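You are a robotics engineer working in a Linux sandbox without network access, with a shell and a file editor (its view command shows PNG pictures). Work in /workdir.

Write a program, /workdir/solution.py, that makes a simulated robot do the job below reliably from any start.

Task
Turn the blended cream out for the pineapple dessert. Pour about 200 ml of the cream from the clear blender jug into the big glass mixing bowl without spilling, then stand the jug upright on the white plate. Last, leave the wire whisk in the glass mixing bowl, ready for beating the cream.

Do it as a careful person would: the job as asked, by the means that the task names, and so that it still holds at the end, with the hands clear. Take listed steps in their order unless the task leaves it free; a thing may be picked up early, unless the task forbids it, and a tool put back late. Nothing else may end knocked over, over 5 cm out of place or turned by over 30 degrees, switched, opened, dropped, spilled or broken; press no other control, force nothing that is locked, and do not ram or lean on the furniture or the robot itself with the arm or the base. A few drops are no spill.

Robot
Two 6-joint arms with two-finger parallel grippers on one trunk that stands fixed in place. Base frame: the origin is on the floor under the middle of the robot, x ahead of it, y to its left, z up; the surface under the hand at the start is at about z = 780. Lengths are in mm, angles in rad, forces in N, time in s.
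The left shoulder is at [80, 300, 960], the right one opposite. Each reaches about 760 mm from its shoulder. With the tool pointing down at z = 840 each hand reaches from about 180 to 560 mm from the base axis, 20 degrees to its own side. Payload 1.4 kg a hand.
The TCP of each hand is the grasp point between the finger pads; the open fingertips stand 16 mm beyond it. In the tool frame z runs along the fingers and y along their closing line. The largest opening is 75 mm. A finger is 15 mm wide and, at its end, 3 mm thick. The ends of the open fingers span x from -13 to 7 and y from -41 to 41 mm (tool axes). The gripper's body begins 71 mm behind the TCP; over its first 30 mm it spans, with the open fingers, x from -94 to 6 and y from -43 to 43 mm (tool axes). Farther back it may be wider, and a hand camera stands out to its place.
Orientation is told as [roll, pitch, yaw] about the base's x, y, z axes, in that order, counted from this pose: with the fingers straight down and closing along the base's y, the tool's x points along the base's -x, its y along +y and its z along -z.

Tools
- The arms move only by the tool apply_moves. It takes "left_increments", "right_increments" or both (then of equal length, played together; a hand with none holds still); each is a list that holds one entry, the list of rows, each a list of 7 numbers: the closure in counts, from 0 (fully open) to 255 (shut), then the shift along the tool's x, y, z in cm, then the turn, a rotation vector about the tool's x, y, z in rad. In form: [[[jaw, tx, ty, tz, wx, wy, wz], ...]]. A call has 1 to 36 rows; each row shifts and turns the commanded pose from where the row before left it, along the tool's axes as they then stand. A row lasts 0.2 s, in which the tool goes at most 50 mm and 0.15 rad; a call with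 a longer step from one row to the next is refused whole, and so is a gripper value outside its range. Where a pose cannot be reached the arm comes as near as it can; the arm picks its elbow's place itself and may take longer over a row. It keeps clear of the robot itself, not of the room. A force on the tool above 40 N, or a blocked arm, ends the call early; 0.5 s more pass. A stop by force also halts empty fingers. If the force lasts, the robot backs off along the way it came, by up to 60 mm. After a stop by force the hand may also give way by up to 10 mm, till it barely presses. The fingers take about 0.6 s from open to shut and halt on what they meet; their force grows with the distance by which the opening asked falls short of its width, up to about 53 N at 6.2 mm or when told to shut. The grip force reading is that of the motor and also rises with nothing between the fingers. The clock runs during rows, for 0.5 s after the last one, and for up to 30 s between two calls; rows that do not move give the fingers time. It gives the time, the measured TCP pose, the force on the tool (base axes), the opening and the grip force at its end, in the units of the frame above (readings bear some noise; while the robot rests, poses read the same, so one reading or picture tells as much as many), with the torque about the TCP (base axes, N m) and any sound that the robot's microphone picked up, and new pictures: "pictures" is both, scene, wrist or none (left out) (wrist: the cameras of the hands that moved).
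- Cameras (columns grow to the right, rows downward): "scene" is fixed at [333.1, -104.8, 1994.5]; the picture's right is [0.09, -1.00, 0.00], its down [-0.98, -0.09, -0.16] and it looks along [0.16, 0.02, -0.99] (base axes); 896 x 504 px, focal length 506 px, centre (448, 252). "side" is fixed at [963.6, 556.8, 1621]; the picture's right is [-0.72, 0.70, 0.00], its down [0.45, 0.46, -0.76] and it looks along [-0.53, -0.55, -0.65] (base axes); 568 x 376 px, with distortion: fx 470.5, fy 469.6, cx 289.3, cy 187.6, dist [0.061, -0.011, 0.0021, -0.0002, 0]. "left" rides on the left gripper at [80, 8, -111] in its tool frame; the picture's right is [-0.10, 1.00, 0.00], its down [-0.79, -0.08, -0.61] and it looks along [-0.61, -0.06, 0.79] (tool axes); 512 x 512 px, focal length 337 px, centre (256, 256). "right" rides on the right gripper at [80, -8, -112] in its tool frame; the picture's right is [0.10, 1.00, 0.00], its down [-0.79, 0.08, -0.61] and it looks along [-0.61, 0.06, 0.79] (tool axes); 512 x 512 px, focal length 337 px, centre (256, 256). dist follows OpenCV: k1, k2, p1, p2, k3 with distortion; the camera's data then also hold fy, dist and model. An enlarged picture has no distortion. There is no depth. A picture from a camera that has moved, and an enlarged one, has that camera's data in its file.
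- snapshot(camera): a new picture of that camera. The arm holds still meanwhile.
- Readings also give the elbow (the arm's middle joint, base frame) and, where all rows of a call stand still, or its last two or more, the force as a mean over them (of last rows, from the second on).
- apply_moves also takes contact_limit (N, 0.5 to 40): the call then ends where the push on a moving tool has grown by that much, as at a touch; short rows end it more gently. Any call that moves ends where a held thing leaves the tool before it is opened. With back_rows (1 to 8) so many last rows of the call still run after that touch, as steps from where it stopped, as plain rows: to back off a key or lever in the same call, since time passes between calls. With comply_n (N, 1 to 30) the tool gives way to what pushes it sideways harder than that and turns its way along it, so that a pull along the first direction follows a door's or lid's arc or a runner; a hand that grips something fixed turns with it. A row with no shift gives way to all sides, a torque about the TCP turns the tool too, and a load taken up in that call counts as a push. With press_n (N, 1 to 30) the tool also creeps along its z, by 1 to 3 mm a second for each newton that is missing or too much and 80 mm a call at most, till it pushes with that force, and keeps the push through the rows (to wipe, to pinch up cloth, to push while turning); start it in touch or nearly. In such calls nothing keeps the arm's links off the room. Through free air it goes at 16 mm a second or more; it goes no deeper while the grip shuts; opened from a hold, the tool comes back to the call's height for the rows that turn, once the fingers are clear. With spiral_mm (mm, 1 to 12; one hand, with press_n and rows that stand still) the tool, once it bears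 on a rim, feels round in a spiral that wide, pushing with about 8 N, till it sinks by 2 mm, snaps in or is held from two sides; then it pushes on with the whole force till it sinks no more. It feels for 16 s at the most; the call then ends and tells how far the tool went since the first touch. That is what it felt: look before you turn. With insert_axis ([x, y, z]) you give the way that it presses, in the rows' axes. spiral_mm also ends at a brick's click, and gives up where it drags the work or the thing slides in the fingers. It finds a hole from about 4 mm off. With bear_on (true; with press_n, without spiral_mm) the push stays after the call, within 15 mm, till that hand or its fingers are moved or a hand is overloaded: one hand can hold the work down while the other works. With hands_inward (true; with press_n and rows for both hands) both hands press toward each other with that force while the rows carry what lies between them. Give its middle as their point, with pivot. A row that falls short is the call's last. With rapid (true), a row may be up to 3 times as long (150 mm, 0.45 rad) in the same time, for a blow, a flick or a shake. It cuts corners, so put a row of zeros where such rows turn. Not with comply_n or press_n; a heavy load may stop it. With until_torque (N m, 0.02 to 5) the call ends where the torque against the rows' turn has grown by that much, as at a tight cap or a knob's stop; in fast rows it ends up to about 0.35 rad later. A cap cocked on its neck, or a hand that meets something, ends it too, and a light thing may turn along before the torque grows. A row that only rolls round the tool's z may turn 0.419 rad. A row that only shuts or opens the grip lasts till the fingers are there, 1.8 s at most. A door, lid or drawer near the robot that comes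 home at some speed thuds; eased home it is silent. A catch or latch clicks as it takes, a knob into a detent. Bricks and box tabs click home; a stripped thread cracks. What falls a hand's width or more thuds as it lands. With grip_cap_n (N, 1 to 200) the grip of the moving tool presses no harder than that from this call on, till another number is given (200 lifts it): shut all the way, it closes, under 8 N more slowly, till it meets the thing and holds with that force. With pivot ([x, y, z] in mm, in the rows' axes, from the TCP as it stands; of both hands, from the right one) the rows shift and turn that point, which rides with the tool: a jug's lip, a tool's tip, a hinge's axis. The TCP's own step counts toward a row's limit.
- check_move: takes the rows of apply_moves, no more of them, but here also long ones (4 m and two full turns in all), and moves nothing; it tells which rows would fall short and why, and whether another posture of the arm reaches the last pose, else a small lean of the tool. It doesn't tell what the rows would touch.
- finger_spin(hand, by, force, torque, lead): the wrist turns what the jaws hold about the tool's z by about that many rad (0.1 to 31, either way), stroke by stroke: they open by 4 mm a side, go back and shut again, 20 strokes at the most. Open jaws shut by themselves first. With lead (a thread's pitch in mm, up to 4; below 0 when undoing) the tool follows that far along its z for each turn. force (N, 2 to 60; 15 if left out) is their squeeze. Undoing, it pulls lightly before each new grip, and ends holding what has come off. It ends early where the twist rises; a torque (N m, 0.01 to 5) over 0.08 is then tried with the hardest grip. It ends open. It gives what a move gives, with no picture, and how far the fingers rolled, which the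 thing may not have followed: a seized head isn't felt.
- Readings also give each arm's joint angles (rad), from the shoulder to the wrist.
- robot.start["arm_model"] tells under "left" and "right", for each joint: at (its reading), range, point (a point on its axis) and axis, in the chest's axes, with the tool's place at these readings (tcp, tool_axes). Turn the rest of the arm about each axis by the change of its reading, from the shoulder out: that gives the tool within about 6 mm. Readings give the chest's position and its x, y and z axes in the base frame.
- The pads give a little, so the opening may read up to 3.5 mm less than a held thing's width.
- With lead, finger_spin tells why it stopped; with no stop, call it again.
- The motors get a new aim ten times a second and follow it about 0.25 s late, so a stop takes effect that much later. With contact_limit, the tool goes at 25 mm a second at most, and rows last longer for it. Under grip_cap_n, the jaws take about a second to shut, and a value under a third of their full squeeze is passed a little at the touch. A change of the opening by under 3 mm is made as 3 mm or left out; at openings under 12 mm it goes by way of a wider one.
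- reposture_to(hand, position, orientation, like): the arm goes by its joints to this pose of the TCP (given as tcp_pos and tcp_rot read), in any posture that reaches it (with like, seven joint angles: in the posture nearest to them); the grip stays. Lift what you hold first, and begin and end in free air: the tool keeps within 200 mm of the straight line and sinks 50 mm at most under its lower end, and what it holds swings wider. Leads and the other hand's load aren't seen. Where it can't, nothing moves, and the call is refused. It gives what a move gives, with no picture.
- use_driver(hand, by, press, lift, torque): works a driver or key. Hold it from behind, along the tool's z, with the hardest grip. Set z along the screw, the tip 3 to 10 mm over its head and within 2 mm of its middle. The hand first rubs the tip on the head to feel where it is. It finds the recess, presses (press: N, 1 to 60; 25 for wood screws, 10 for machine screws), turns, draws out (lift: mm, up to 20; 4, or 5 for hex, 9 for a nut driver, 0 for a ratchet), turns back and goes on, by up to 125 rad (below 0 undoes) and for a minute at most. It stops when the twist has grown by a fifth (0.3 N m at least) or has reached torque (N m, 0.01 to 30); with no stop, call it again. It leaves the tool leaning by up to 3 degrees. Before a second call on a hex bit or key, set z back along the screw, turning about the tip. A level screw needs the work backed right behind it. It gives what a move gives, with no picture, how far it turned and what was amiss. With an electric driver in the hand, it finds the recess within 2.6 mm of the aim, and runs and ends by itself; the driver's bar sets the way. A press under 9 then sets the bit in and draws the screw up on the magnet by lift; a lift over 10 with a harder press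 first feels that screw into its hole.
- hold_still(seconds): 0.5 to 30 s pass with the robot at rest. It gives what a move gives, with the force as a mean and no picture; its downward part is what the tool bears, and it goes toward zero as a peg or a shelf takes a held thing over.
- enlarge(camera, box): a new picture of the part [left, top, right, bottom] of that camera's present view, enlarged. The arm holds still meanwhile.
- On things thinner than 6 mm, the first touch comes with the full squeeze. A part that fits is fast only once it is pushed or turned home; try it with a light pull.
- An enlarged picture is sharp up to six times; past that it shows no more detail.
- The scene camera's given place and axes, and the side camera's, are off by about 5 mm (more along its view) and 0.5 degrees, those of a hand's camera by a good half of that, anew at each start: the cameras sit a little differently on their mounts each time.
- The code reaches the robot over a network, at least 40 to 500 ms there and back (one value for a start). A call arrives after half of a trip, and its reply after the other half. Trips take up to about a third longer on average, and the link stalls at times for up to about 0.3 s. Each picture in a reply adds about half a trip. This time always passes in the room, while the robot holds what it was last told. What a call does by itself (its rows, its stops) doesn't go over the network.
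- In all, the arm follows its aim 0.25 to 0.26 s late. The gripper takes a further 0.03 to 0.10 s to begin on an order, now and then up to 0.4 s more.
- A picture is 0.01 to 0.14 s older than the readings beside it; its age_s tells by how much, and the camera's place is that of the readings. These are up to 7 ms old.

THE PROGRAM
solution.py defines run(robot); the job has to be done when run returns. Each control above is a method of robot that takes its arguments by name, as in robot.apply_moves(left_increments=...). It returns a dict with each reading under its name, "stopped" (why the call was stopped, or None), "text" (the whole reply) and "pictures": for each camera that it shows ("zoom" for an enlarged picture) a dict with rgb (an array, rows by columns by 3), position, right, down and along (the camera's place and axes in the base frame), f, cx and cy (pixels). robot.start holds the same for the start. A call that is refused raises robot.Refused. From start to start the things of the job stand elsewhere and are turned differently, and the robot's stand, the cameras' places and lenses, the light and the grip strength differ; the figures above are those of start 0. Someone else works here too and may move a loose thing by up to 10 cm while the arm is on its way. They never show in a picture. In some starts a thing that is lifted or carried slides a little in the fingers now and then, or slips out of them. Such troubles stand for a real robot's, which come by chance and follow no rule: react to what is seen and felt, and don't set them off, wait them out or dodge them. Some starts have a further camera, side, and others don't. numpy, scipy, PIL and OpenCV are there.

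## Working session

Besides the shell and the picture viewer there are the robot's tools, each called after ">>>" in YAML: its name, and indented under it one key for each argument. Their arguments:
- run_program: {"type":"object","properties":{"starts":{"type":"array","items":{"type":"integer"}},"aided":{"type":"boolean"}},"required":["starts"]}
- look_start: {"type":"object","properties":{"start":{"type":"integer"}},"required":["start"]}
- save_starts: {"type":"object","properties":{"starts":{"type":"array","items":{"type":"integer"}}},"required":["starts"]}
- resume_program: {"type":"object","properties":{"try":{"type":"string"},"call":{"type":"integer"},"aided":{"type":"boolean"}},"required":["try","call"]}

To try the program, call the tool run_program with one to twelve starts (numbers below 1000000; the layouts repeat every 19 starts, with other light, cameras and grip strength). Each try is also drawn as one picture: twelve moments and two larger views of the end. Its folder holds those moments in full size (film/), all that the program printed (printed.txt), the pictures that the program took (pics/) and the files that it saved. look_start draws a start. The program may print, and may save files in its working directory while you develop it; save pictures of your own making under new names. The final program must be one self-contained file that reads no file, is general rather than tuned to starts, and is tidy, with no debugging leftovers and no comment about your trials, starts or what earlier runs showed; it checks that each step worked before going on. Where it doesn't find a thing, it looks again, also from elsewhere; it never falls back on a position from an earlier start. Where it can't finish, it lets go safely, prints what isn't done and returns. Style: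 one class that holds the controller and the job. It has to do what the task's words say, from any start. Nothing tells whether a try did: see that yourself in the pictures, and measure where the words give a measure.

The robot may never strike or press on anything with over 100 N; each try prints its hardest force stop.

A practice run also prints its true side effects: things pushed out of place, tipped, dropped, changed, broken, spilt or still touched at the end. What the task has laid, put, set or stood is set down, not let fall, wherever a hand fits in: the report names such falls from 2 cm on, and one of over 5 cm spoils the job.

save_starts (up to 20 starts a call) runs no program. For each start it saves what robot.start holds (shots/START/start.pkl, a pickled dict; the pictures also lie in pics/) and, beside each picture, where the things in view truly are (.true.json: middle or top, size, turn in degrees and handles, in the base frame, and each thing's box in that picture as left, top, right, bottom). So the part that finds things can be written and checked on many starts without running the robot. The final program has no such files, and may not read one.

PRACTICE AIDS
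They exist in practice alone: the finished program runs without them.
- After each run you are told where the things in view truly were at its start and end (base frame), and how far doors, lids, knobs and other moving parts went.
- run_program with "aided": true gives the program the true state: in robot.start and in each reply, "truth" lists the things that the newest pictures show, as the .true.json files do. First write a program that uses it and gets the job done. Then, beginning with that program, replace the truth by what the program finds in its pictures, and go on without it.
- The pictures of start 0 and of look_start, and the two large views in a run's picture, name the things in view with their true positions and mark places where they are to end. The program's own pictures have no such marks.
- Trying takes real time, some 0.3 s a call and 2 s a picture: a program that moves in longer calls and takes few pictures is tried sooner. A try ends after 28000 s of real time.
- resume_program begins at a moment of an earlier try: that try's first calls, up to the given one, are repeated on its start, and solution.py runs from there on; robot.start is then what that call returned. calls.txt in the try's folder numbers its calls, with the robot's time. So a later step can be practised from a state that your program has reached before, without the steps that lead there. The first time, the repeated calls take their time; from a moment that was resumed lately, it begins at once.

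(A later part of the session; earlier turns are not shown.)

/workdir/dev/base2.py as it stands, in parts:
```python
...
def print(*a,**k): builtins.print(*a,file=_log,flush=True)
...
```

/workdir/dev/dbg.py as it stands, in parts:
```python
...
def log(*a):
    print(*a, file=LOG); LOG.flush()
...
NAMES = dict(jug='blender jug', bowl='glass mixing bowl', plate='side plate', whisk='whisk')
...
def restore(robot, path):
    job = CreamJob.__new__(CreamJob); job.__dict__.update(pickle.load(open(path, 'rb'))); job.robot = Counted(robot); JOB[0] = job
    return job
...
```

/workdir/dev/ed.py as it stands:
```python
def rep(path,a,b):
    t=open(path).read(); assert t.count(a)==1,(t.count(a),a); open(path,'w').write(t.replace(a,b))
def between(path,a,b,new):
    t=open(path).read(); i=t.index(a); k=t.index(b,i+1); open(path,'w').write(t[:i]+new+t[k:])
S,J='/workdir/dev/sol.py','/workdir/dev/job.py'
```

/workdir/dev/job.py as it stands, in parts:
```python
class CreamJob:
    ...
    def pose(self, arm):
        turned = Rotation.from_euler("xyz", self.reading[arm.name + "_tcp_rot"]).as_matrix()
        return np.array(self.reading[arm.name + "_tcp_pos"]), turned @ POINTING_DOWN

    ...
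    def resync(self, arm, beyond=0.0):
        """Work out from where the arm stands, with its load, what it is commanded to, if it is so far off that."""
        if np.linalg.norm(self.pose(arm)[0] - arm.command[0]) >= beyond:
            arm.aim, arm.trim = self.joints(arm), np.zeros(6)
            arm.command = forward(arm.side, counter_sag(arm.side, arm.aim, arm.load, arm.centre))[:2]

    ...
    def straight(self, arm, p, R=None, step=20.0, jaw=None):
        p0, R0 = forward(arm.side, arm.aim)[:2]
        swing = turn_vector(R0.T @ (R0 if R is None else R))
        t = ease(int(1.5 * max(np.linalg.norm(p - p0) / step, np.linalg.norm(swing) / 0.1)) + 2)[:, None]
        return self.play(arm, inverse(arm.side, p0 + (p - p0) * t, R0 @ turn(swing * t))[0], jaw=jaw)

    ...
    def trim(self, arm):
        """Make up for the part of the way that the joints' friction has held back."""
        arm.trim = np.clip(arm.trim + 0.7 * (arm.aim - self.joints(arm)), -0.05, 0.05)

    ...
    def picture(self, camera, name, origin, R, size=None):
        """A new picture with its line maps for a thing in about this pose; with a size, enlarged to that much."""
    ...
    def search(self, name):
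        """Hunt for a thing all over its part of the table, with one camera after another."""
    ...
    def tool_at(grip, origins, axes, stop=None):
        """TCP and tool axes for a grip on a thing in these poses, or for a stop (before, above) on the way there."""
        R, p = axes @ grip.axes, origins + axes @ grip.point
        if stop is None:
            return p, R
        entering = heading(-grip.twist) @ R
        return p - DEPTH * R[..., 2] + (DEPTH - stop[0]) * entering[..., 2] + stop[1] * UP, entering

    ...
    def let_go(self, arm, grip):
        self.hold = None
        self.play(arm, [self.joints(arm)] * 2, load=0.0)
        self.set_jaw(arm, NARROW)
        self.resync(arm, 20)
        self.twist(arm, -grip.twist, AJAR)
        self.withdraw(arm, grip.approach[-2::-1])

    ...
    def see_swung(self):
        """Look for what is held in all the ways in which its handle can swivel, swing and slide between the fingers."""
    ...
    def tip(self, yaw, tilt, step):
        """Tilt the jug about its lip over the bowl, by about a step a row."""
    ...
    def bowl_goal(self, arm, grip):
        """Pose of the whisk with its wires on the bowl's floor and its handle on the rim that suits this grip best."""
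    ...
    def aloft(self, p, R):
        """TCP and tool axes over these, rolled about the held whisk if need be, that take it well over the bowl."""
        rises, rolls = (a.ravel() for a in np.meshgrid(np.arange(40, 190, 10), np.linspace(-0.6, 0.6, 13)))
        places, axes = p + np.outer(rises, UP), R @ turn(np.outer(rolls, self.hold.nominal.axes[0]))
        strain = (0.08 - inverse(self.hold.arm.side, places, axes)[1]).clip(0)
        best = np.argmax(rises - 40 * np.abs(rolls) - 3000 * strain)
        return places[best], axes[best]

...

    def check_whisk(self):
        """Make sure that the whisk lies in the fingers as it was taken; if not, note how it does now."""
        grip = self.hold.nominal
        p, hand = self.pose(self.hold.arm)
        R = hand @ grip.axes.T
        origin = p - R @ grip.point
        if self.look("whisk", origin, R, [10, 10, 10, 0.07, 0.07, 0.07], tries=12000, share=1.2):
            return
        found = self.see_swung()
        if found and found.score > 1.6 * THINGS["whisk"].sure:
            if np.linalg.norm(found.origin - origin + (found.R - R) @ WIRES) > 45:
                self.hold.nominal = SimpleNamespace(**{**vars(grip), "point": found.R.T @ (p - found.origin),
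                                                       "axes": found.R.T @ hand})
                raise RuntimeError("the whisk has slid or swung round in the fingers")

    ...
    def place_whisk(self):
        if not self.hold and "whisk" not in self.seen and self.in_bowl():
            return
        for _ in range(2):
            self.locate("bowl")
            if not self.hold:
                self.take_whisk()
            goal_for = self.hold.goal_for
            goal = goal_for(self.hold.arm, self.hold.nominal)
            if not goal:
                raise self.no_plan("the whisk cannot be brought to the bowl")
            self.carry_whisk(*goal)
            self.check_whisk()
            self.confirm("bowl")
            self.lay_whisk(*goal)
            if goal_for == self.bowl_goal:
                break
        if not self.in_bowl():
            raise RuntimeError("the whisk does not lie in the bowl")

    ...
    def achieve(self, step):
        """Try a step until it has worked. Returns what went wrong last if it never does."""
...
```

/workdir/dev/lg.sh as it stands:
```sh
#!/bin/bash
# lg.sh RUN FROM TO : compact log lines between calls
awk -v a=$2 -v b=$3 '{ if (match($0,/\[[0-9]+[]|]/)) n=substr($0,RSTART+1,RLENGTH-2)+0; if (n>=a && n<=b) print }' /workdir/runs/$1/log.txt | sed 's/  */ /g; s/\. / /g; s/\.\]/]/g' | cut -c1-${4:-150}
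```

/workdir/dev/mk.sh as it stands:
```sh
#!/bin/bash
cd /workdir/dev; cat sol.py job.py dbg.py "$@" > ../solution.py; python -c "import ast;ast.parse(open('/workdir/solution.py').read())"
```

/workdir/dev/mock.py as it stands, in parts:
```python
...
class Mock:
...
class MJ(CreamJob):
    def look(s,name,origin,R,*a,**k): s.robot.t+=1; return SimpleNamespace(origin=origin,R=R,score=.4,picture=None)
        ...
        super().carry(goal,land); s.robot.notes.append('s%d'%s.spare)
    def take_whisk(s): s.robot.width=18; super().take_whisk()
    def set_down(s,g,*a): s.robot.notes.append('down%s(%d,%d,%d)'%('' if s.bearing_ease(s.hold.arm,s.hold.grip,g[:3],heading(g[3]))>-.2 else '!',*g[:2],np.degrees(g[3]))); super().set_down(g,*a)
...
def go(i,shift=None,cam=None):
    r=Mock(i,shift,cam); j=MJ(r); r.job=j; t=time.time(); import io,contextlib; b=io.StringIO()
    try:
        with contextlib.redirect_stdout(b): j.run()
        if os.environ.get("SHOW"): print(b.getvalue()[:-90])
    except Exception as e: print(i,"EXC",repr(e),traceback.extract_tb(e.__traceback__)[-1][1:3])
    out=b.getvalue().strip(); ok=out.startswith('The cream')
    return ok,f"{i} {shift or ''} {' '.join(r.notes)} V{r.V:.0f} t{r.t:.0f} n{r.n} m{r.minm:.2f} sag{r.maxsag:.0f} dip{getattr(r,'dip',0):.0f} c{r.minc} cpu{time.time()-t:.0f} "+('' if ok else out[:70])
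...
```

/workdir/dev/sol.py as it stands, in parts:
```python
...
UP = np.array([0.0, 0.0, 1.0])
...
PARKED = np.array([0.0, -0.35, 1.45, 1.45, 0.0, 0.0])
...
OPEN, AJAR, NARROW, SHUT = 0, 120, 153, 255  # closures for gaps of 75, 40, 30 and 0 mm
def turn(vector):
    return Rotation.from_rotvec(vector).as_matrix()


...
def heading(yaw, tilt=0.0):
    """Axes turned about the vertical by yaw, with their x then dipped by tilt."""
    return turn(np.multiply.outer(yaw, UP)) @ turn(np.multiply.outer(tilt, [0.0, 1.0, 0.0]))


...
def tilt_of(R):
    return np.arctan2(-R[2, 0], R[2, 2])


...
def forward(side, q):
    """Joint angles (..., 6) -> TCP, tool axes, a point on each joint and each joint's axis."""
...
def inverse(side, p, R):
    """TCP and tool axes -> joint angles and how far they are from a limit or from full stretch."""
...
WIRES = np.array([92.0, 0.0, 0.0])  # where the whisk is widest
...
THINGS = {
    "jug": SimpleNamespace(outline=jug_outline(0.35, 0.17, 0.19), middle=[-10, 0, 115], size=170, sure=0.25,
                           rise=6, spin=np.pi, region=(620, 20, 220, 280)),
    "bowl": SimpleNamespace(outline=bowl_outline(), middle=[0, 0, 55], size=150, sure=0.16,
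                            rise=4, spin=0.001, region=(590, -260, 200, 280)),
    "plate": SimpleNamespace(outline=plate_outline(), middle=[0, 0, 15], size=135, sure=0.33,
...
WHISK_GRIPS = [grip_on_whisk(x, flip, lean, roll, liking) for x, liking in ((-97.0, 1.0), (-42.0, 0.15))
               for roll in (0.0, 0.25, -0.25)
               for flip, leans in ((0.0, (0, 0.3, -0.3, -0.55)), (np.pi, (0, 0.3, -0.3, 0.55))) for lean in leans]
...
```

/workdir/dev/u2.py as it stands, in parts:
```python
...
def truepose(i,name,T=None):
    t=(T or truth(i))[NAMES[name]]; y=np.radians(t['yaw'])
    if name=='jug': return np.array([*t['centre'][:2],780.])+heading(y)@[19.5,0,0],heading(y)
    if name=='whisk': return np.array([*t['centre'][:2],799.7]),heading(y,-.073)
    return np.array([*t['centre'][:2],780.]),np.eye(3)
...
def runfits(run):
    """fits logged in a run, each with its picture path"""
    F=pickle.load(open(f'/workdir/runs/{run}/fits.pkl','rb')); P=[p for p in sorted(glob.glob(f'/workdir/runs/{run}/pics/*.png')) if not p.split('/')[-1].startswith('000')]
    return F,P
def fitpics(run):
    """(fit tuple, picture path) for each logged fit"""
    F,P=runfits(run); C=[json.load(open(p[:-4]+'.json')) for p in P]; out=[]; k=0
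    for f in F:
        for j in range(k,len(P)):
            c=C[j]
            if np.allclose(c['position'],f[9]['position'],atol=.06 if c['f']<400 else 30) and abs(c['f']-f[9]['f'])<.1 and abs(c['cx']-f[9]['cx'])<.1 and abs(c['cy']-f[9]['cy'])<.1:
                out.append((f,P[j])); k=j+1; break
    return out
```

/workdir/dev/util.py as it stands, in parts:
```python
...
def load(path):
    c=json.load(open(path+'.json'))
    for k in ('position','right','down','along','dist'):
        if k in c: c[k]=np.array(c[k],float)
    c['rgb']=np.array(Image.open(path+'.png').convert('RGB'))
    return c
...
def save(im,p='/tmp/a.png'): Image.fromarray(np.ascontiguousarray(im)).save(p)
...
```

```bash
cd /workdir/dev; python sm.py 073 7; n=$(grep -n "place_whisk" ../runs/073_start4001/log.txt | head -1 | cut -d: -f1); tail -n +$n ../runs/073_start4001/log.txt | sed 's/  */ /g; s/\. / /g; s/\.\]/]/g' | cut -c1-150 | head -90
```

```text
073_start4001 
  T40:leftRIM31 g7.6 C <!! call 52 stopped: stopped in row 10 (left hand): the held thing left> g0.0 L52 <~~ call 62 left hand out of reach, approached as far as the arm can: r> <!! RAISED the jug has slipped out of the fingers> 
  T68:leftRIM30 g8.6 C <!! call 80 stopped: stopped in row 11 (left hand): the held thing left> g0.0 L80 <!! RAISED the jug has slipped out of the fingers> 
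  T94:leftRIM30 g8.6 C [109 s0.36 d-20,-27,-4 r-6,2,-1] L115 
  T129:leftH0 g14.4 <!! RAISED the grip has come out a little askew> C [146 s0.21 d-16,-12,21 r0,7,1] SW P P C g13.7 [200 s0.34 d-20,-10,28 r-0,-6,-3] [209 s0.41 d-3,4,4 r1,-0,8] L209 SW <!! RAISED the whisk has slid or swung round in the fingers> <!! RAISED the whisk cannot be brought to the bowl> SW <!! RAISED the whisk has slid or swung round in the fingers> <!! RAISED the whisk cannot be brought to the bowl> <!! call 265 stopped: stopped in row 4 (right hand): the arm was blocke> L265 <!! RAISED the whisk cannot be brought to the bowl> <!! RAISED no hand can get at the whisk> <!! RAISED no hand can get at the whisk> <!! RAISED no hand can get at the whisk> <!! RAISED no hand can get at the whisk>
073_start4004 
  T40:rightPLAIN1 g15.6 C L53 
  T67:rightH1 C P P P C L154 
  T170:leftH1 g16.2 g15.3 g15.9 C L199 L232
[223|456s] place_whisk
 [224] fit bowl side (615 -177 779 y-0.7 t0.2 s0.0) 0.267 d [-0 -1 -1] [ 0 0.2 -1.9]
 [224|456s] scan bowl side [615.11, -176.65, 780.0] 120 120
 [225] fit bowl side (615 -177 781 y-0.0 t-0.2 s-0.0) 0.263 d [0 0 1] [-0 -0.2 -0 ]
 scan -> (615 -177 781 y-0.0 t-0.2 s-0.0) 0.263
 [226] fit bowl side (615 -177 779 y-0.0 t0.4 s-0.0) 0.262 d [-1 -0 -1] [-0 0.4 -0 ]
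 [226|456s] take_whisk
 [227] fit whisk side (454 14 799 y-90.0 t-4.3 s-0.8) 0.590 d [-0 0 -1] [-0.8 -0.1 -0.2]
 [227|456s] plan_whisk
 plan_whisk -> (right, WHISK_GRIPS7, bowl_goal)
 [227|456s] reach_for right WHISK_GRIPS7
 [228] right at [457 46 926] err [ 3 -4 5] [-0.3 -0.4 -0.6] lag 7 gap 40.0 F [-10.1, -8.3, -2.9]
 [229] right at [459 52 891] err [ 5 -3 9] [ 0.2 -1 -0.3] lag 11 gap 40.0 F [1.1, 1.0, 0.0]
 [230] fit near whisk right (457 42 798 y-89.6 t-3.6 s-0.1) 0.559 d [-28 3 -0] [-0.1 0.5 0.5]
 [231] right at [462 108 846] err [ 5 -1 6] [ 0.7 -0.8 0.2] lag 8 gap 40.0 F [-11.7, -10.0, -1.0]
 [232] fit near whisk right (457 47 800 y-88.7 t-4.7 s-0.1) 0.497 d [-5 -0 0] [-0 -0.5 0.8]
 [233] right at [456 129 820] err [ 2 -0 4] [-0.1 -0.2 -0.1] lag 10 gap 40.0 F [-5.7, -5.5, 1.2]
 [234] right at [456 138 803] err [ 1 -2 6] [-0.1 -0.1 -0.1] lag 15 gap 40.0 F [4.8, 3.5, 2.3]
 reach_for -> True
 [235] right at [457 139 803] err [ 2 -2 6] [ 0 -0.3 -0.2] lag 15 gap 19.8 F [1.0, -0.5, 2.8]
 [235|480s] carry_whisk [625.23, -119.09, 863.67] <3x3>
 [236] right at [454 117 861] err [ 0 -1 -11] [-1 0.4 0.2] lag 11 gap 19.8 F [4.7, 5.5, -1.5]
 [238|488s] check_whisk
 [239] fit whisk scene (616 -125 1025 y-103.7 t25.9 s13.9) 0.222 d [ 10 -13 -4] [-8.3 -0 3.2]
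 [240] fit whisk side (623 -129 1036 y-111.4 t29.3 s23.1) 0.207 d [ 7 -1 3] [3.2 1.1 0.9]
 [240|488s] see_swung
 [243] fit whisk scene (641 -135 1088 y-115.5 t21.0 s62.7) 0.379 d [ 1 -0 0] [-0.1 0.7 -0.2]
 see_swung -> (641 -135 1088 y-115.5 t21.0 s62.7) 0.379
 !! RAISED the whisk has slid or swung round in the fingers
[243|488s] place_whisk
 [244] fit bowl scene (614 -188 777 y-2.5 t-0.2 s0.4) 0.262 d [ -1 -11 -3] [ 0.4 -0.2 -1.8]
 [244|488s] no_plan the whisk cannot be brought to the bowl
 no_plan -> the whisk cannot be brought to the bowl
 !! RAISED the whisk cannot be brought to the bowl
[244|488s] place_whisk
 [245] fit bowl scene (614 -191 776 y-2.7 t-0.5 s0.5) 0.274 d [ 1 -3 -4] [ 0.5 -0.5 -0.1]
 [245|488s] carry_whisk [634.45, -246.68, 863.67] <3x3>
 [247|507s] check_whisk
 [248] fit whisk side (623 -258 1051 y101.5 t24.2 s7.8) 0.097 d [-8 14 -3] [ 1.9 -3.9 -5.2]
 [249] fit whisk scene (636 -249 1055 y104.7 t27.0 s12.0) 0.052 d [-7 -1 5] [ 4.4 -0.8 -0.5]
 [249|507s] see_swung
 [252] fit whisk side (696 -229 994 y-0.7 t87.6 s39.3) 0.518 d [-11 4 -1] [4.8 0.8 2.4]
 see_swung -> (696 -229 994 y-0.7 t87.6 s39.3) 0.518
 !! RAISED the whisk has slid or swung round in the fingers
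[252|507s] place_whisk
 [253] fit bowl side (615 -177 778 y-2.5 t0.1 s0.0) 0.242 d [ 0 14 -2] [0 0.1 0.1]
 [253|507s] no_plan the whisk cannot be brought to the bowl
 no_plan -> the whisk cannot be brought to the bowl
 !! RAISED the whisk cannot be brought to the bowl
[253|507s] place_whisk
 [254] fit bowl side (615 -177 779 y-2.1 t0.2 s-0.0) 0.247 d [-0 0 -1] [-0 0.2 0.4]
 [254|507s] no_plan the whisk cannot be brought to the bowl
 [254|507s] put_back
 [254|507s] carry_whisk [453.86, 13.9, 799.7] <3x3>
 [257|532s] lay_whisk [453.86, 13.9, 799.7] <3x3>
 !! call 265 stopped: stopped in row 4 (right hand): the arm was blocked (forearm on something outside); the commanded pose is now the measured one
 [265] right at [ 471 189 1010] err [ 2 1 -1] [ 0 0 -0] lag 2 gap 19.8 F [0.9, 1.3, 0.2]
 [265|549s] let_go right grip
 [271] right at [491 185 996] err [12 38 13] [-4.3 6.1 1.7] lag 46 gap 40.0 F [-8.4, 0.7, 9.1]
 [272] right at [512 165 992] err [22 59 35] [-5.7 9.3 3.2] lag 87 gap 40.0 F [2.5, 9.1, 9.9]
 [273] right at [537 152 977] err [46 55 -5] [-9.8 16 1.8] lag 53 gap 40.0 F [7.2, 9.1, 3.3]
 no_plan -> the whisk cannot be brought to the bowl
 !! RAISED the whisk cannot be brought to the bowl
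[276|579s] place_whisk
 [276|579s] in_bowl
 [277] fit bowl side (615 -177 780 y-0.1 t0.1 s0.2) 0.267 d [ 0 1 -0] [0.2 0.1 2 ]
 [278] fit whisk side (706 -98 861 y-176.5 t27.7 s-2.7) 0.213 d [82 78 39] [ 80.9 4.1 -156.8]
 [279] fit whisk scene (637 -111 860 y-54.9 t25.4 s1.3) 0.206 d [21 65 7] [ 25.3 -2.1 -48.7]
 [282] fit whisk right (742 -67 851 y-31.6 t25.9 s1.1) 0.222 d [119 109 47] [ 15 -1.3 -27.8]
 in_bowl -> False
 [284] fit bowl side (615 -178 779 y-0.6 t-0.1 s-0.1) 0.267 d [ 0 -1 -1] [-0.1 -0.1 -0.5]
 [284|590s] take_whisk
 [284|590s] search whisk
 [285|594s] scan whisk right [460, -20] 150 260
 [286] fit whisk right (639 145 789 y-67.8 t-6.0 s-1.5) 0.401 d [177 165 -23] [ -7.3 -0.7 -67.4]
 scan -> (639 145 789 y-67.8 t-6.0 s-1.5) 0.401
 [288] fit whisk side (610 118 799 y-62.8 t-4.2 s0.1) 0.563 d [ 14 -36 -1] [ 0.5 -0 5 ]
 search -> (610 118 799 y-62.8 t-4.2 s0.1) 0.563
 [288|598s] plan_whisk
 [288|598s] no_plan no hand can get at the whisk
 [288|598s] put_back
 no_plan -> no hand can get at the whisk
 !! RAISED no hand can get at the whisk
[288|598s] place_whisk
 [289] fit bowl side (615 -177 779 y-0.2 t0.1 s0.1) 0.271 d [-0 0 -1] [0.1 0.1 0.5]
 [289|598s] take_whisk
 [290] fit whisk side (610 119 800 y-62.7 t-3.9 s0.2) 0.562 d [-0 0 0] [0.2 0.3 0 ]
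 [290|598s] plan_whisk
 [290|598s] no_plan no hand can get at the whisk
 [290|598s] put_back
```

View /workdir/runs/073_start4001/film.png

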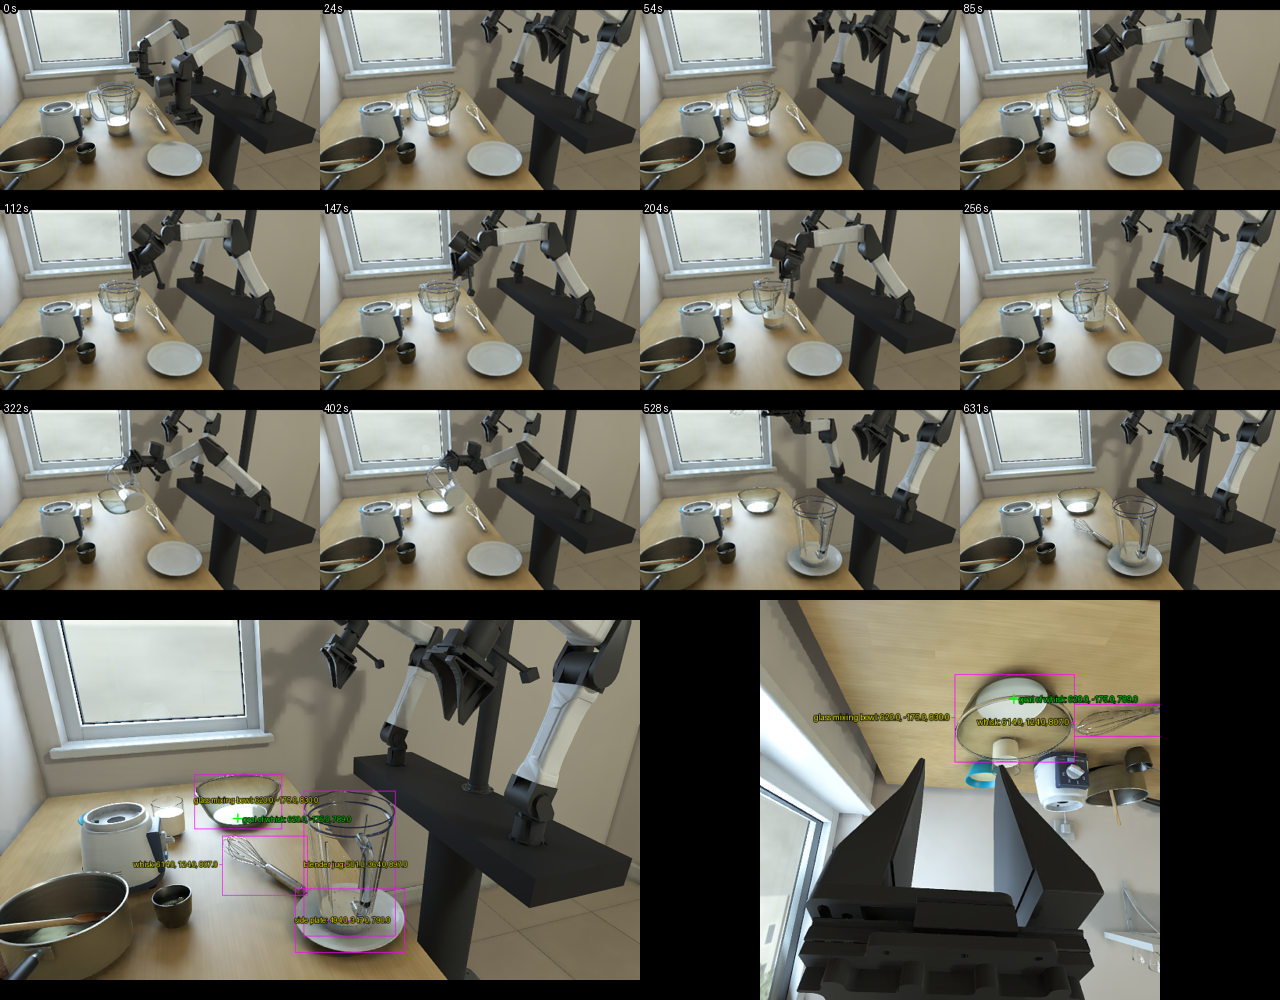

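```bash
cd /workdir/dev; cat pv.py; python pv.py 073_start4001 239 240 241 242 243 248 249 251 252
```

```text
import glob,os,sys
from PIL import Image, ImageDraw
def files(run):
    d=f'/workdir/runs/{run}'
    calls=[l.split() for l in open(d+'/calls.txt')]
    pc=[int(c[0]) for c in calls if len(c)>3 and c[3] in('enlarge','snapshot')]
    fs=sorted(glob.glob(d+'/pics/*.png'),key=lambda f:int(os.path.basename(f).split('_')[0]))
    return dict(zip(pc[::-1],fs[::-1]))
if __name__=='__main__':
    m=files(sys.argv[1]); cs=[int(a) for a in sys.argv[2:]]
    ims=[Image.open(m[c]).convert('RGB') for c in cs]
    cols=2 if len(ims)<=4 else 3; w=1400//cols
    for i in ims: i.thumbnail((w,w))
    h=max(i.size[1] for i in ims); w=max(i.size[0] for i in ims)
    W=Image.new('RGB',(w*cols,h*((len(ims)+cols-1)//cols)))
    for k,i in enumerate(ims):
        ImageDraw.Draw(i).text((3,3),str(cs[k]),fill=(255,0,0)); W.paste(i,(w*(k%cols),h*(k//cols)))
    W.save('/tmp/a.png')
```

View /tmp/a.png

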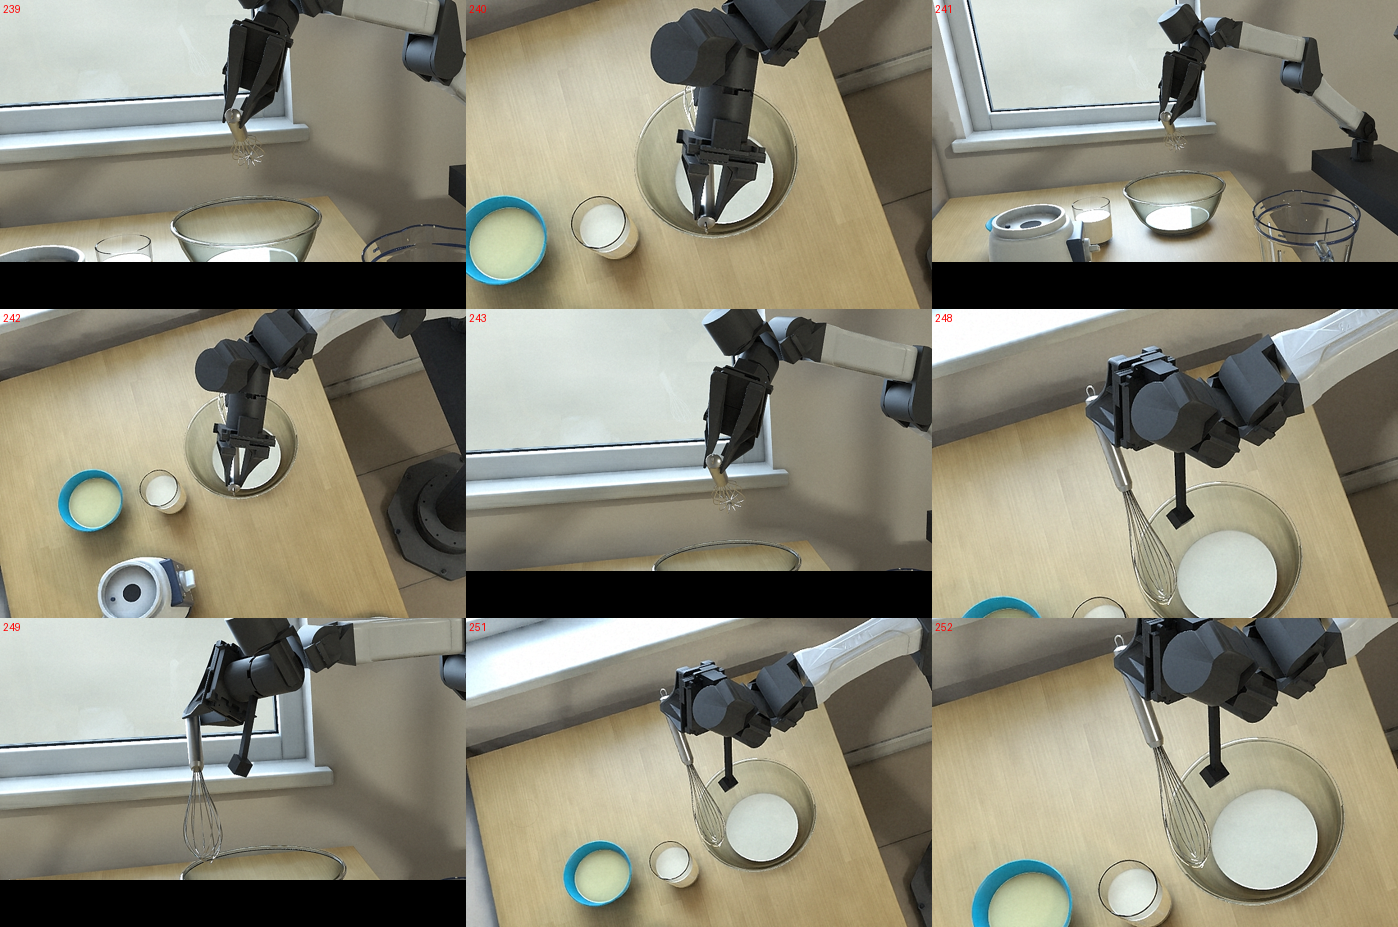

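```bash
cd /workdir/dev; grep -l "whisk has slid or swung" ../runs/*/log.txt; cat > w4.py <<'E'
exec(open('u2.py').read())
import re
for f in sorted(glob.glob('/workdir/runs/0[6-7]*/log.txt')):
    L=open(f).read().split('\n'); run=f.split('/')[-2]
    for k,l in enumerate(L):
        if '] check_whisk' in l:
            F=pickle.load(open(f.replace('log.txt','fits.pkl'),'rb')); out=[]
            for m in L[k+1:k+7]:
                if 'fit whisk' in m:
                    n=int(re.search(r'\[(\d+)\]',m).group(1)); x=[x for x in F if x[0]==n][-1]
                    v=x[5]-x[9]['position']; v/=np.linalg.norm(v)
                    out.append('%s %.2f c%.2f t%.0f'%(m.split()[3],x[7],abs(v@x[6][:,0]),np.degrees(tilt_of(x[6]))))
                elif 'see_swung' in m: out.append('SW')
                else: break
            print(run,' | '.join(out))
E
python w4.py
```

```text
../runs/068_start3010/log.txt
../runs/073_start4001/log.txt
068_start3010 side 0.14 c0.66 t28 | scene 0.10 c0.43 t38 | SW | scene 0.48 c0.07 t85 | SW
068_start3010 side 0.33 c0.63 t33
069_start1013 scene 0.30 c0.42 t30
069_start1019 scene 0.54 c0.24 t37
069_start11 scene 0.25 c0.97 t26 | SW | scene 0.25 c0.96 t37 | SW
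069_start13 scene 0.14 c0.50 t29 | SW | scene 0.30 c1.00 t107 | SW
069_start2 scene 0.35 c0.84 t36
069_start4 scene 0.43 c0.41 t33
071_start2 scene 0.30 c0.93 t34
071_start8 scene 0.33 c0.76 t34
072_start4000 scene 0.26 c0.95 t27 | side 0.19 c0.78 t28 | SW | side 0.30 c0.99 t80 | SW
072_start4001 side 0.55 c0.29 t49
072_start4002 side 0.42 c0.45 t37
072_start4003 side 0.56 c0.38 t41
072_start4005 scene 0.59 c0.09 t34
072_start4006 scene 0.35 c0.91 t30
072_start4007 side 0.45 c0.09 t25
073_start4001 scene 0.22 c0.98 t26 | side 0.21 c0.75 t29 | SW | scene 0.38 c1.00 t21 | SW
073_start4001 side 0.10 c0.11 t24 | scene 0.05 c0.71 t27 | SW | side 0.52 c0.40 t88 | SW
073_start4004 side 0.54 c0.12 t28
```

```bash
cd /workdir/dev; cat > /tmp/e.py <<'E'
exec(open('/workdir/dev/ed.py').read())
between(J,'    def check_whisk','    def take_whisk','''    def whisk_swing(self):
        """By what angle the held whisk has swung between the fingers."""
        grip = self.hold.nominal
        p, hand = self.pose(self.hold.arm)
        R = hand @ grip.axes.T
        if self.look("whisk", p - R @ grip.point, R, [10, 10, 10, 0.07, 0.07, 0.07], tries=12000, share=1.2):
            return 0.0
        found = self.see_swung()
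        if not found or found.score < 1.6 * THINGS["whisk"].sure:
            return 0.0
        ray, along = found.origin - found.picture["position"], found.R[:, 0]
        if abs(ray @ along) > 0.93 * np.linalg.norm(ray):
            return 0.0  # seen end on, its outline matches any tangle of lines
        return np.arctan2(np.cross(R[:, 0], along) @ hand[:, 1], R[:, 0] @ along)

    def lay_whisk(self, origin, R):
        """Lower the hovering whisk into this pose and let go. If it has swung down, it is tipped back on its wires."""
        arm, swing = self.hold.arm, self.whisk_swing()
        aim, axes = self.tool_at(self.hold.nominal, origin, R)
        stops = [(aim + 55 * UP, axes, 12)]
        if abs(swing) > 0.3:
            wires = origin + R @ WIRES
            arc = wires + turn(np.outer([1, 0.75, 0.5, 0.25], swing * axes[:, 1])) @ (aim - wires)
            stops = [self.aloft(*self.pose(arm)), self.aloft(arc[0], axes), *((p, axes, 8) for p in arc)]
        if not all(self.straight(arm, *stop) for stop in stops):
            raise RuntimeError("the arm with the whisk was stopped")
        self.trim(arm)
        for depth in (8, 20, 32):
            self.straight(arm, aim - depth * UP, step=5)
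            if self.pose(arm)[0][2] > aim[2] - depth + 11:
                break
        self.let_go(arm, self.hold.nominal)

''')
rep(J,'''            self.check_whisk()
''','')
E
python /tmp/e.py; sed -i 's/check_whisk/whisk_swing/' dbg.py
cat > w5.py <<'E'
exec(open('mock.py').read().split("if __name__")[0])
def ws(s):
    p,hand=s.pose(s.hold.arm); R=hand@s.hold.nominal.axes.T; y=hand[:,1]; d=-UP+y*y[2]; d/=np.linalg.norm(d)
    s.sw=np.arctan2(np.cross(R[:,0],d)@y,R[:,0]@d); s.logging=[]; return s.sw
MJ.whisk_swing=ws
_st=MJ.straight
def st(s,arm,p,R=None,step=20.,jaw=None):
    r=_st(s,arm,p,R,step,jaw)
    if hasattr(s,'logging') and len(s.logging)<6:
        a,B=forward(arm.side,arm.aim)[:2]; d=turn(s.sw*B[:,1])@(B@s.hold.nominal.axes.T)[:,0]; tip=a+234*d
        s.logging.append('%.0f/%.2f'%(tip[2]-881,inverse(arm.side,p,R)[1]))
    return r
MJ.straight=st
for i in range(19):
    r=Mock(i); j=MJ(r); r.job=j
    j.seen={n:truepose(i,n) for n in NAMES}; j.back=max(700,j.seen['jug'][0][0]+50); j.seen['jug']=j.seen['plate'][0]+7*UP,heading(0.)
    for a in j.arms.values(): a.aim=PARKED
    j.place_whisk(); print(i,'%.0f'%np.degrees(j.sw),j.logging,[n for n in r.notes if 'hov' not in n])
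E
python w5.py
```

```text
Traceback (most recent call last):
  File "/workdir/dev/w5.py", line 18, in <module>
    j.place_whisk(); print(i,'%.0f'%np.degrees(j.sw),j.logging,[n for n in r.notes if 'hov' not in n])
    ~~~~~~~~~~~~~^^
  File "<string>", line 952, in place_whisk
  File "<string>", line 256, in locate
  File "<string>", line 244, in find
KeyError: 'bowl'
```

```bash
cd /workdir/dev; sed -i "s/    for a in j.arms.values(): a.aim=PARKED/    j.scores={n:.4 for n in NAMES}\n    for a in j.arms.values(): a.aim=PARKED/" w5.py; python w5.py
```

```text
0 -61 ['219/0.12', '91/0.15', '-104/0.69', '-110/0.77', '-129/0.74', '-158/0.69'] ['whiskr5y108']
1 61 ['212/0.09', '111/0.29', '-100/0.54', '-105/0.58', '-122/0.46', '-149/0.37'] ['whiskr2y82']
2 -61 ['229/0.13', '89/0.22', '-105/0.50', '-111/0.57', '-130/0.63', '-159/0.65'] ['whiskr7y118']
3 -59 ['261/0.11', '97/0.25', '-102/0.68', '-108/0.78', '-125/0.76', '-152/0.69'] ['whiskr5y112']
4 -61 ['239/0.15', '91/0.19', '-104/0.61', '-110/0.76', '-129/0.83', '-158/0.85'] ['whiskr5y98']
5 -61 ['219/0.12', '91/0.14', '-104/0.68', '-110/0.76', '-129/0.72', '-158/0.68'] ['whiskr5y118']
6 -62 ['178/0.09', '84/0.15', '-105/0.70', '-111/0.80', '-131/0.78', '-162/0.73'] ['whiskr5y114']
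7 58 ['270/0.09', '106/0.24', '-97/0.72', '-102/0.61', '-116/0.51', '-141/0.42'] ['whiskr2y-87']
8 58 ['270/0.18', '119/0.23', '-97/0.54', '-102/0.68', '-116/0.68', '-141/0.59'] ['whiskr2y97']
9 -61 ['229/0.10', '85/0.15', '-106/0.55', '-113/0.61', '-132/0.63', '-162/0.57'] ['whiskl9y-105', '!limit-0.18@st', '!limit-0.18@st', '!limit-0.05@st', 'whiskr15y122']
10 -60 ['204/0.09', '83/0.18', '-104/1.02', '-111/0.92', '-129/0.76', '-159/0.61'] ['whiskr5y-118']
11 -60 ['214/0.11', '76/0.38', '-104/0.86', '-110/0.94', '-127/0.93', '-155/0.73'] ['whiskr15y-114']
12 -60 ['254/0.14', '89/0.14', '-105/0.50', '-112/0.56', '-130/0.60', '-159/0.54'] ['whiskr7y-118']
13 -60 ['224/0.12', '83/0.09', '-104/0.90', '-111/0.86', '-129/0.74', '-159/0.63'] ['whiskr5y-118']
14 54 ['282/0.18', '123/0.27', '-95/0.50', '-100/0.64', '-114/0.70', '-135/0.62'] ['whiskr18y82']
15 -61 ['239/0.09', '91/0.22', '-104/0.69', '-110/0.80', '-129/0.85', '-158/0.81'] ['whiskr5y108']
16 -61 ['219/0.13', '81/0.11', '-105/0.55', '-111/0.62', '-130/0.69', '-159/0.65'] ['whiskr7y-108']
17 59 ['105/0.09', '111/0.34', '-100/0.57', '-106/0.45', '-123/0.35', '-150/0.27'] ['whiskr2y-102']
18 -60 ['224/0.08', '83/0.11', '-104/0.93', '-111/0.87', '-129/0.74', '-159/0.62'] ['whiskr5y-118']
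```

```bash
cd /workdir/dev; cat f7.py; grep -n "check_whisk\|plan_whisk ->\|CHECKPOINT" ../runs/068_start3010/log.txt | cut -c1-100; ls ../runs/068_start3010/*.pkl; cat ../runs/068_start3010/printed.txt; sed -n '245,249p' ../runs/073_start4001/calls.txt | cut -c1-100
```

```text
@guarded
def run(robot):
    j=restore(robot,'/workdir/runs/065_start3010/ck_place_jug.pkl')
    j.reading=robot.start
    arm=j.arms['right']; g=WHISK_GRIPS[2]
    if j.gap(arm)<25:
        arm.jaw=SHUT; j.resync(arm)
        j.hold=SimpleNamespace(arm=arm,nominal=g,goal_for=j.bowl_goal,standing=False,loose=False,home=j.resting('whisk',np.array([443.,7,0]),1.45))
        try: j.check_whisk()
        except RuntimeError as e: log('raised',e, j.hold.nominal.point, j.hold.nominal.axes[:,2])
    log(j.achieve(j.place_whisk))
1:[0|310s] check_whisk
17:  [11|338s] check_whisk
../runs/068_start3010/fits.pkl
245 497.0 s enlarge
246 500.9 s apply_moves
247 507.0 s apply_moves
248 507.2 s enlarge
249 507.9 s enlarge
```

```bash
cd /workdir/dev; awk '$2>300 && $2<320' ../runs/065_start3010/calls.txt; head -3 ../runs/068_start3010/calls.txt; cat > f7.py <<'E'
@guarded
def run(robot):
    early=robot.start['time']<400
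    j=restore(robot,'/workdir/runs/%s/ck_place_jug.pkl'%('065_start3010' if early else '073_start4001'))
    j.reading=robot.start
    arm=j.arms['right']; g=WHISK_GRIPS[2 if early else 7]
    arm.jaw=SHUT; j.resync(arm)
    j.hold=SimpleNamespace(arm=arm,nominal=g,goal_for=j.bowl_goal,standing=False,loose=False,home=j.seen.pop('whisk',None))
    if early: j.lay_whisk(*j.bowl_goal(arm,g))
    log(j.achieve(j.place_whisk))
E
./mk.sh f7.py
```

```text
157 302.5 s apply_moves
158 309.5 s apply_moves
159 309.6 s enlarge
160 310.4 s enlarge
161 313.5 s enlarge
162 314.4 s enlarge
163 317.6 s apply_moves
1 1.4 s apply_moves
2 4.4 s apply_moves
3 5.8 s apply_moves
```

>>> resume_program:
  try: "073_start4001"
  call: 247

```text
start 4001: the program ran to its end; ended at 565 s after 24 calls; force stops 0; side effects: none; picture: runs/074_start4001/film.png
truly, at the start (base frame, mm): blender jug middle [680.0, 70.0, 891.0], turned 175.0 degrees; glass mixing bowl middle [620.0, -170.0, 830.0], turned -90.0 degrees; side plate middle [494.0, 347.0, 790.0], turned -74.0 degrees; whisk middle [460.0, 20.0, 807.0], turned -90.0 degrees; teaspoon middle [792.0, 274.0, 834.0], turned -75.0 degrees; small black cup middle [798.0, 245.0, 808.0], turned -90.0 degrees; drinking glass middle [808.0, -140.0, 826.0], turned -90.0 degrees
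truly, at the end (base frame, mm): blender jug middle [501.0, 364.0, 897.0], turned -98.0 degrees; glass mixing bowl middle [620.0, -175.0, 830.0], turned -90.0 degrees; side plate middle [494.0, 347.0, 790.0], turned -74.0 degrees; whisk middle [631.0, -124.0, 868.0], turned -94.0 degrees
truly, parts that move: blender speed dial turns from 0 (shut) to 135 (open) degrees: 0 at the start, 0 to 0 on the way, 0 at the end; pulse button slides from 0 (shut) to 3 (open) mm: -0 at the start, -0 to -0 on the way, -0 at the end; jug safety pin slides from 0 (shut) to 5 (open) mm: -0 at the start, -0 to -0 on the way, -0 at the end
```

```bash
cd /workdir/dev; ./lg.sh 074_start4001 0 100 150 | head -40
```

```text
[0|507s] place_whisk
 [1] fit bowl side (615 -178 779 y2.9 t0.2 s-0.1) 0.253 d [-0 -1 -1] [-0.1 0.2 1.8]
 [1|507s] scan bowl side [615.11, -176.65, 780.0] 120 120
 [2] fit bowl side (614 -176 780 y-0.0 t0.4 s0.2) 0.248 d [-1 1 0] [0.2 0.4 0 ]
 scan -> (614 -176 780 y-0.0 t0.4 s0.2) 0.248
 [3] fit bowl side (615 -177 779 y-0.0 t0.2 s-0.1) 0.252 d [ 1 -1 -1] [-0.1 0.2 -0 ]
 [3|507s] carry_whisk [625.12, -119.44, 863.67] <3x3>
 [6] fit bowl scene (614 -188 778 y5.6 t-0.4 s0.4) 0.258 d [ -2 -11 -2] [ 0.4 -0.4 2.7]
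 [6|524s] lay_whisk [625.12, -119.44, 863.67] <3x3>
 [6|524s] whisk_swing
 [7] fit whisk scene (629 -112 1032 y-102.9 t25.4 s19.6) 0.138 d [ -8 -7 -10] [-4.7 -0.1 7.8]
 [8] fit whisk side (636 -129 1029 y-117.1 t33.8 s27.5) 0.219 d [ 7 4 -10] [8.3 3.2 0.2]
 [8|524s] see_swung
 [11] fit whisk side (663 -112 942 y-79.4 t53.2 s-4.3) 0.288 d [ 3 7 -9] [ 1.9 -1 -1.8]
 see_swung -> (663 -112 942 y-79.4 t53.2 s-4.3) 0.288
 whisk_swing -> 0.00
 [12] right at [646 -40 975] err [ 7 -1 10] [ 0 -2 -1.3] lag 13 gap 19.8 F [1.9, 0.4, 2.6]
 [13] right at [647 -29 931] err [ 9 10 30] [ 2.1 -4.5 1.6] lag 40 gap 20.2 F [0.1, 1.9, 5.6]
 [13|546s] let_go right WHISK_GRIPS7
 [14] right at [649 -28 934] err [3 1 2] [ 0.3 -0.6 0.2] lag 13 gap 20.2 F [5.0, 3.1, 1.6]
 [15] right at [649 -29 930] err [ 2 0 -1] [ 0.2 -0.1 0.2] lag 10 gap 29.9 F [-5.2, -0.3, -0.4]
 [16] right at [649 -29 930] err [ 2 -0 -1] [ 0.2 -0.1 0.2] lag 10 gap 29.9 F [-6.2, -0.4, -0.5]
 [17] right at [648 -28 931] err [ 2 1 -1] [ 0.2 -0.2 0.2] lag 10 gap 40.0 F [-1.6, -0.2, 0.0]
 [18] right at [646 -48 930] err [ 8 -1 -10] [-0.4 0.2 -1 ] lag 13 gap 40.0 F [7.0, 2.1, -0.6]
 [19] right at [634 -71 941] err [ 8 -0 -9] [-0.3 -0 -0.9] lag 12 gap 40.0 F [5.8, 1.3, -0.7]
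 [20] right at [ 617 -113 962] err [10 -0 -7] [-0.1 -0.8 -1.1] lag 12 gap 40.0 F [6.4, 1.1, -0.5]
 [21] right at [ 608 -122 989] err [ 6 -0 -13] [-0.2 0.2 -1 ] lag 14 gap 40.0 F [4.0, 2.0, -2.8]
 [22|563s] in_bowl
 [23] fit bowl side (615 -176 780 y5.7 t0.0 s0.3) 0.262 d [ 0 1 -0] [0.3 0 2.8]
 [24] fit whisk side (633 -125 860 y-102.3 t29.6 s8.5) 0.538 d [17 51 4] [ 53.7 -5.7 -87 ]
 in_bowl -> True
None
```

View /workdir/runs/074_start4001/film.png

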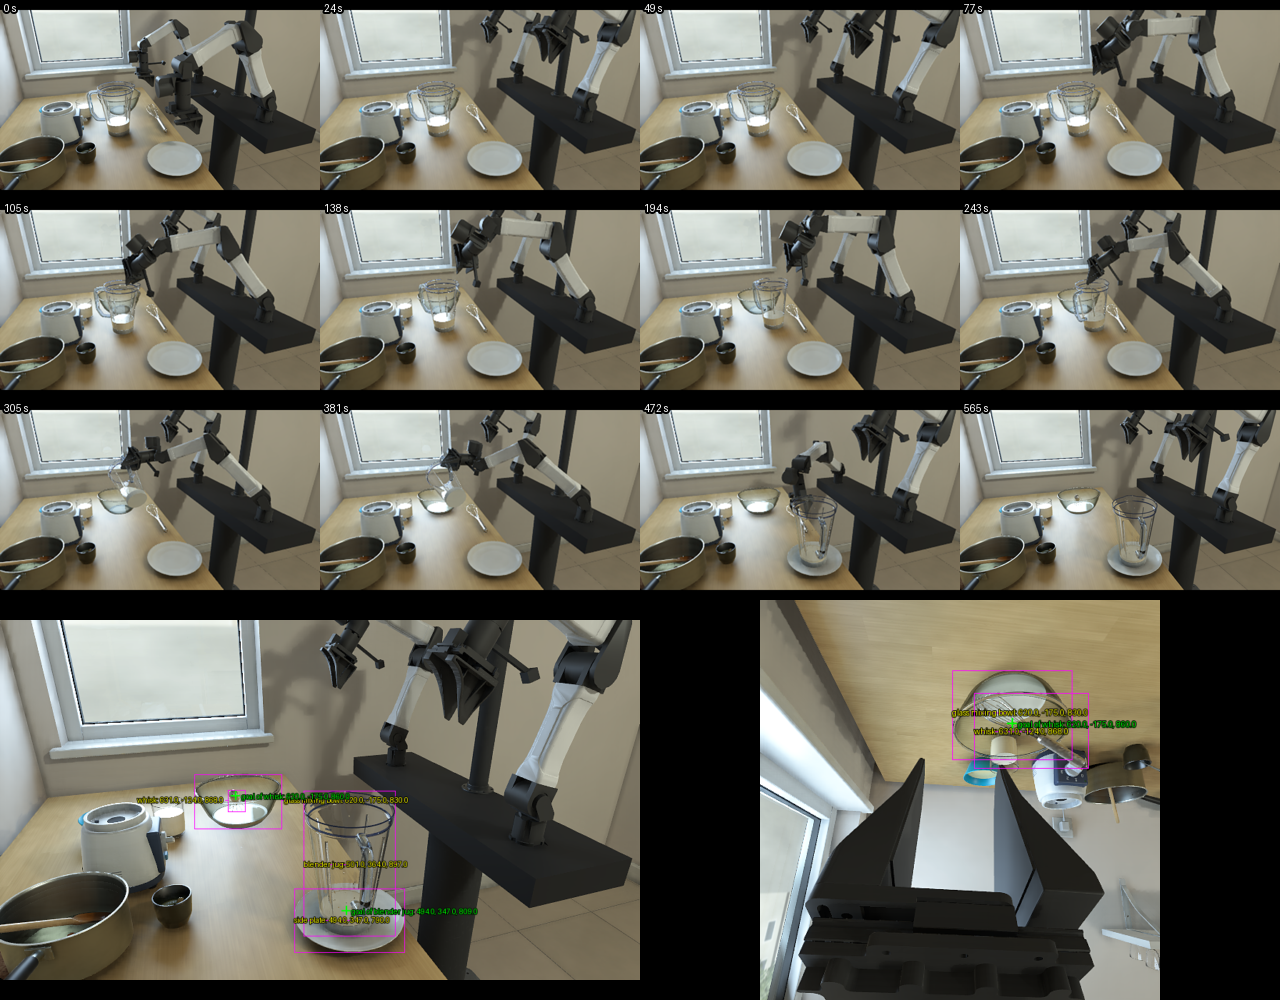

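```bash
cd /workdir/dev; ls ../runs/074_start4001/pics | tail -14 | tr '\n' ' '; python - <<'E'
import glob
from PIL import Image
fs=sorted(glob.glob('/workdir/runs/074_start4001/pics/*.png'))[-7:-2]
ims=[Image.open(f).convert('RGB') for f in fs]
for i in ims: i.thumbnail((466,466))
W=Image.new('RGB',(1400,620))
for k,i in enumerate(ims): W.paste(i,(466*(k%3),310*(k//3)))
W.save('/tmp/a.png')
E
```

```text
297_zoom.json 297_zoom.png 298_zoom.json 298_zoom.png 299_zoom.json 299_zoom.png 301_zoom.json 301_zoom.png 302_zoom.json 302_zoom.png 315_zoom.json 315_zoom.png 316_zoom.json 316_zoom.png 
```

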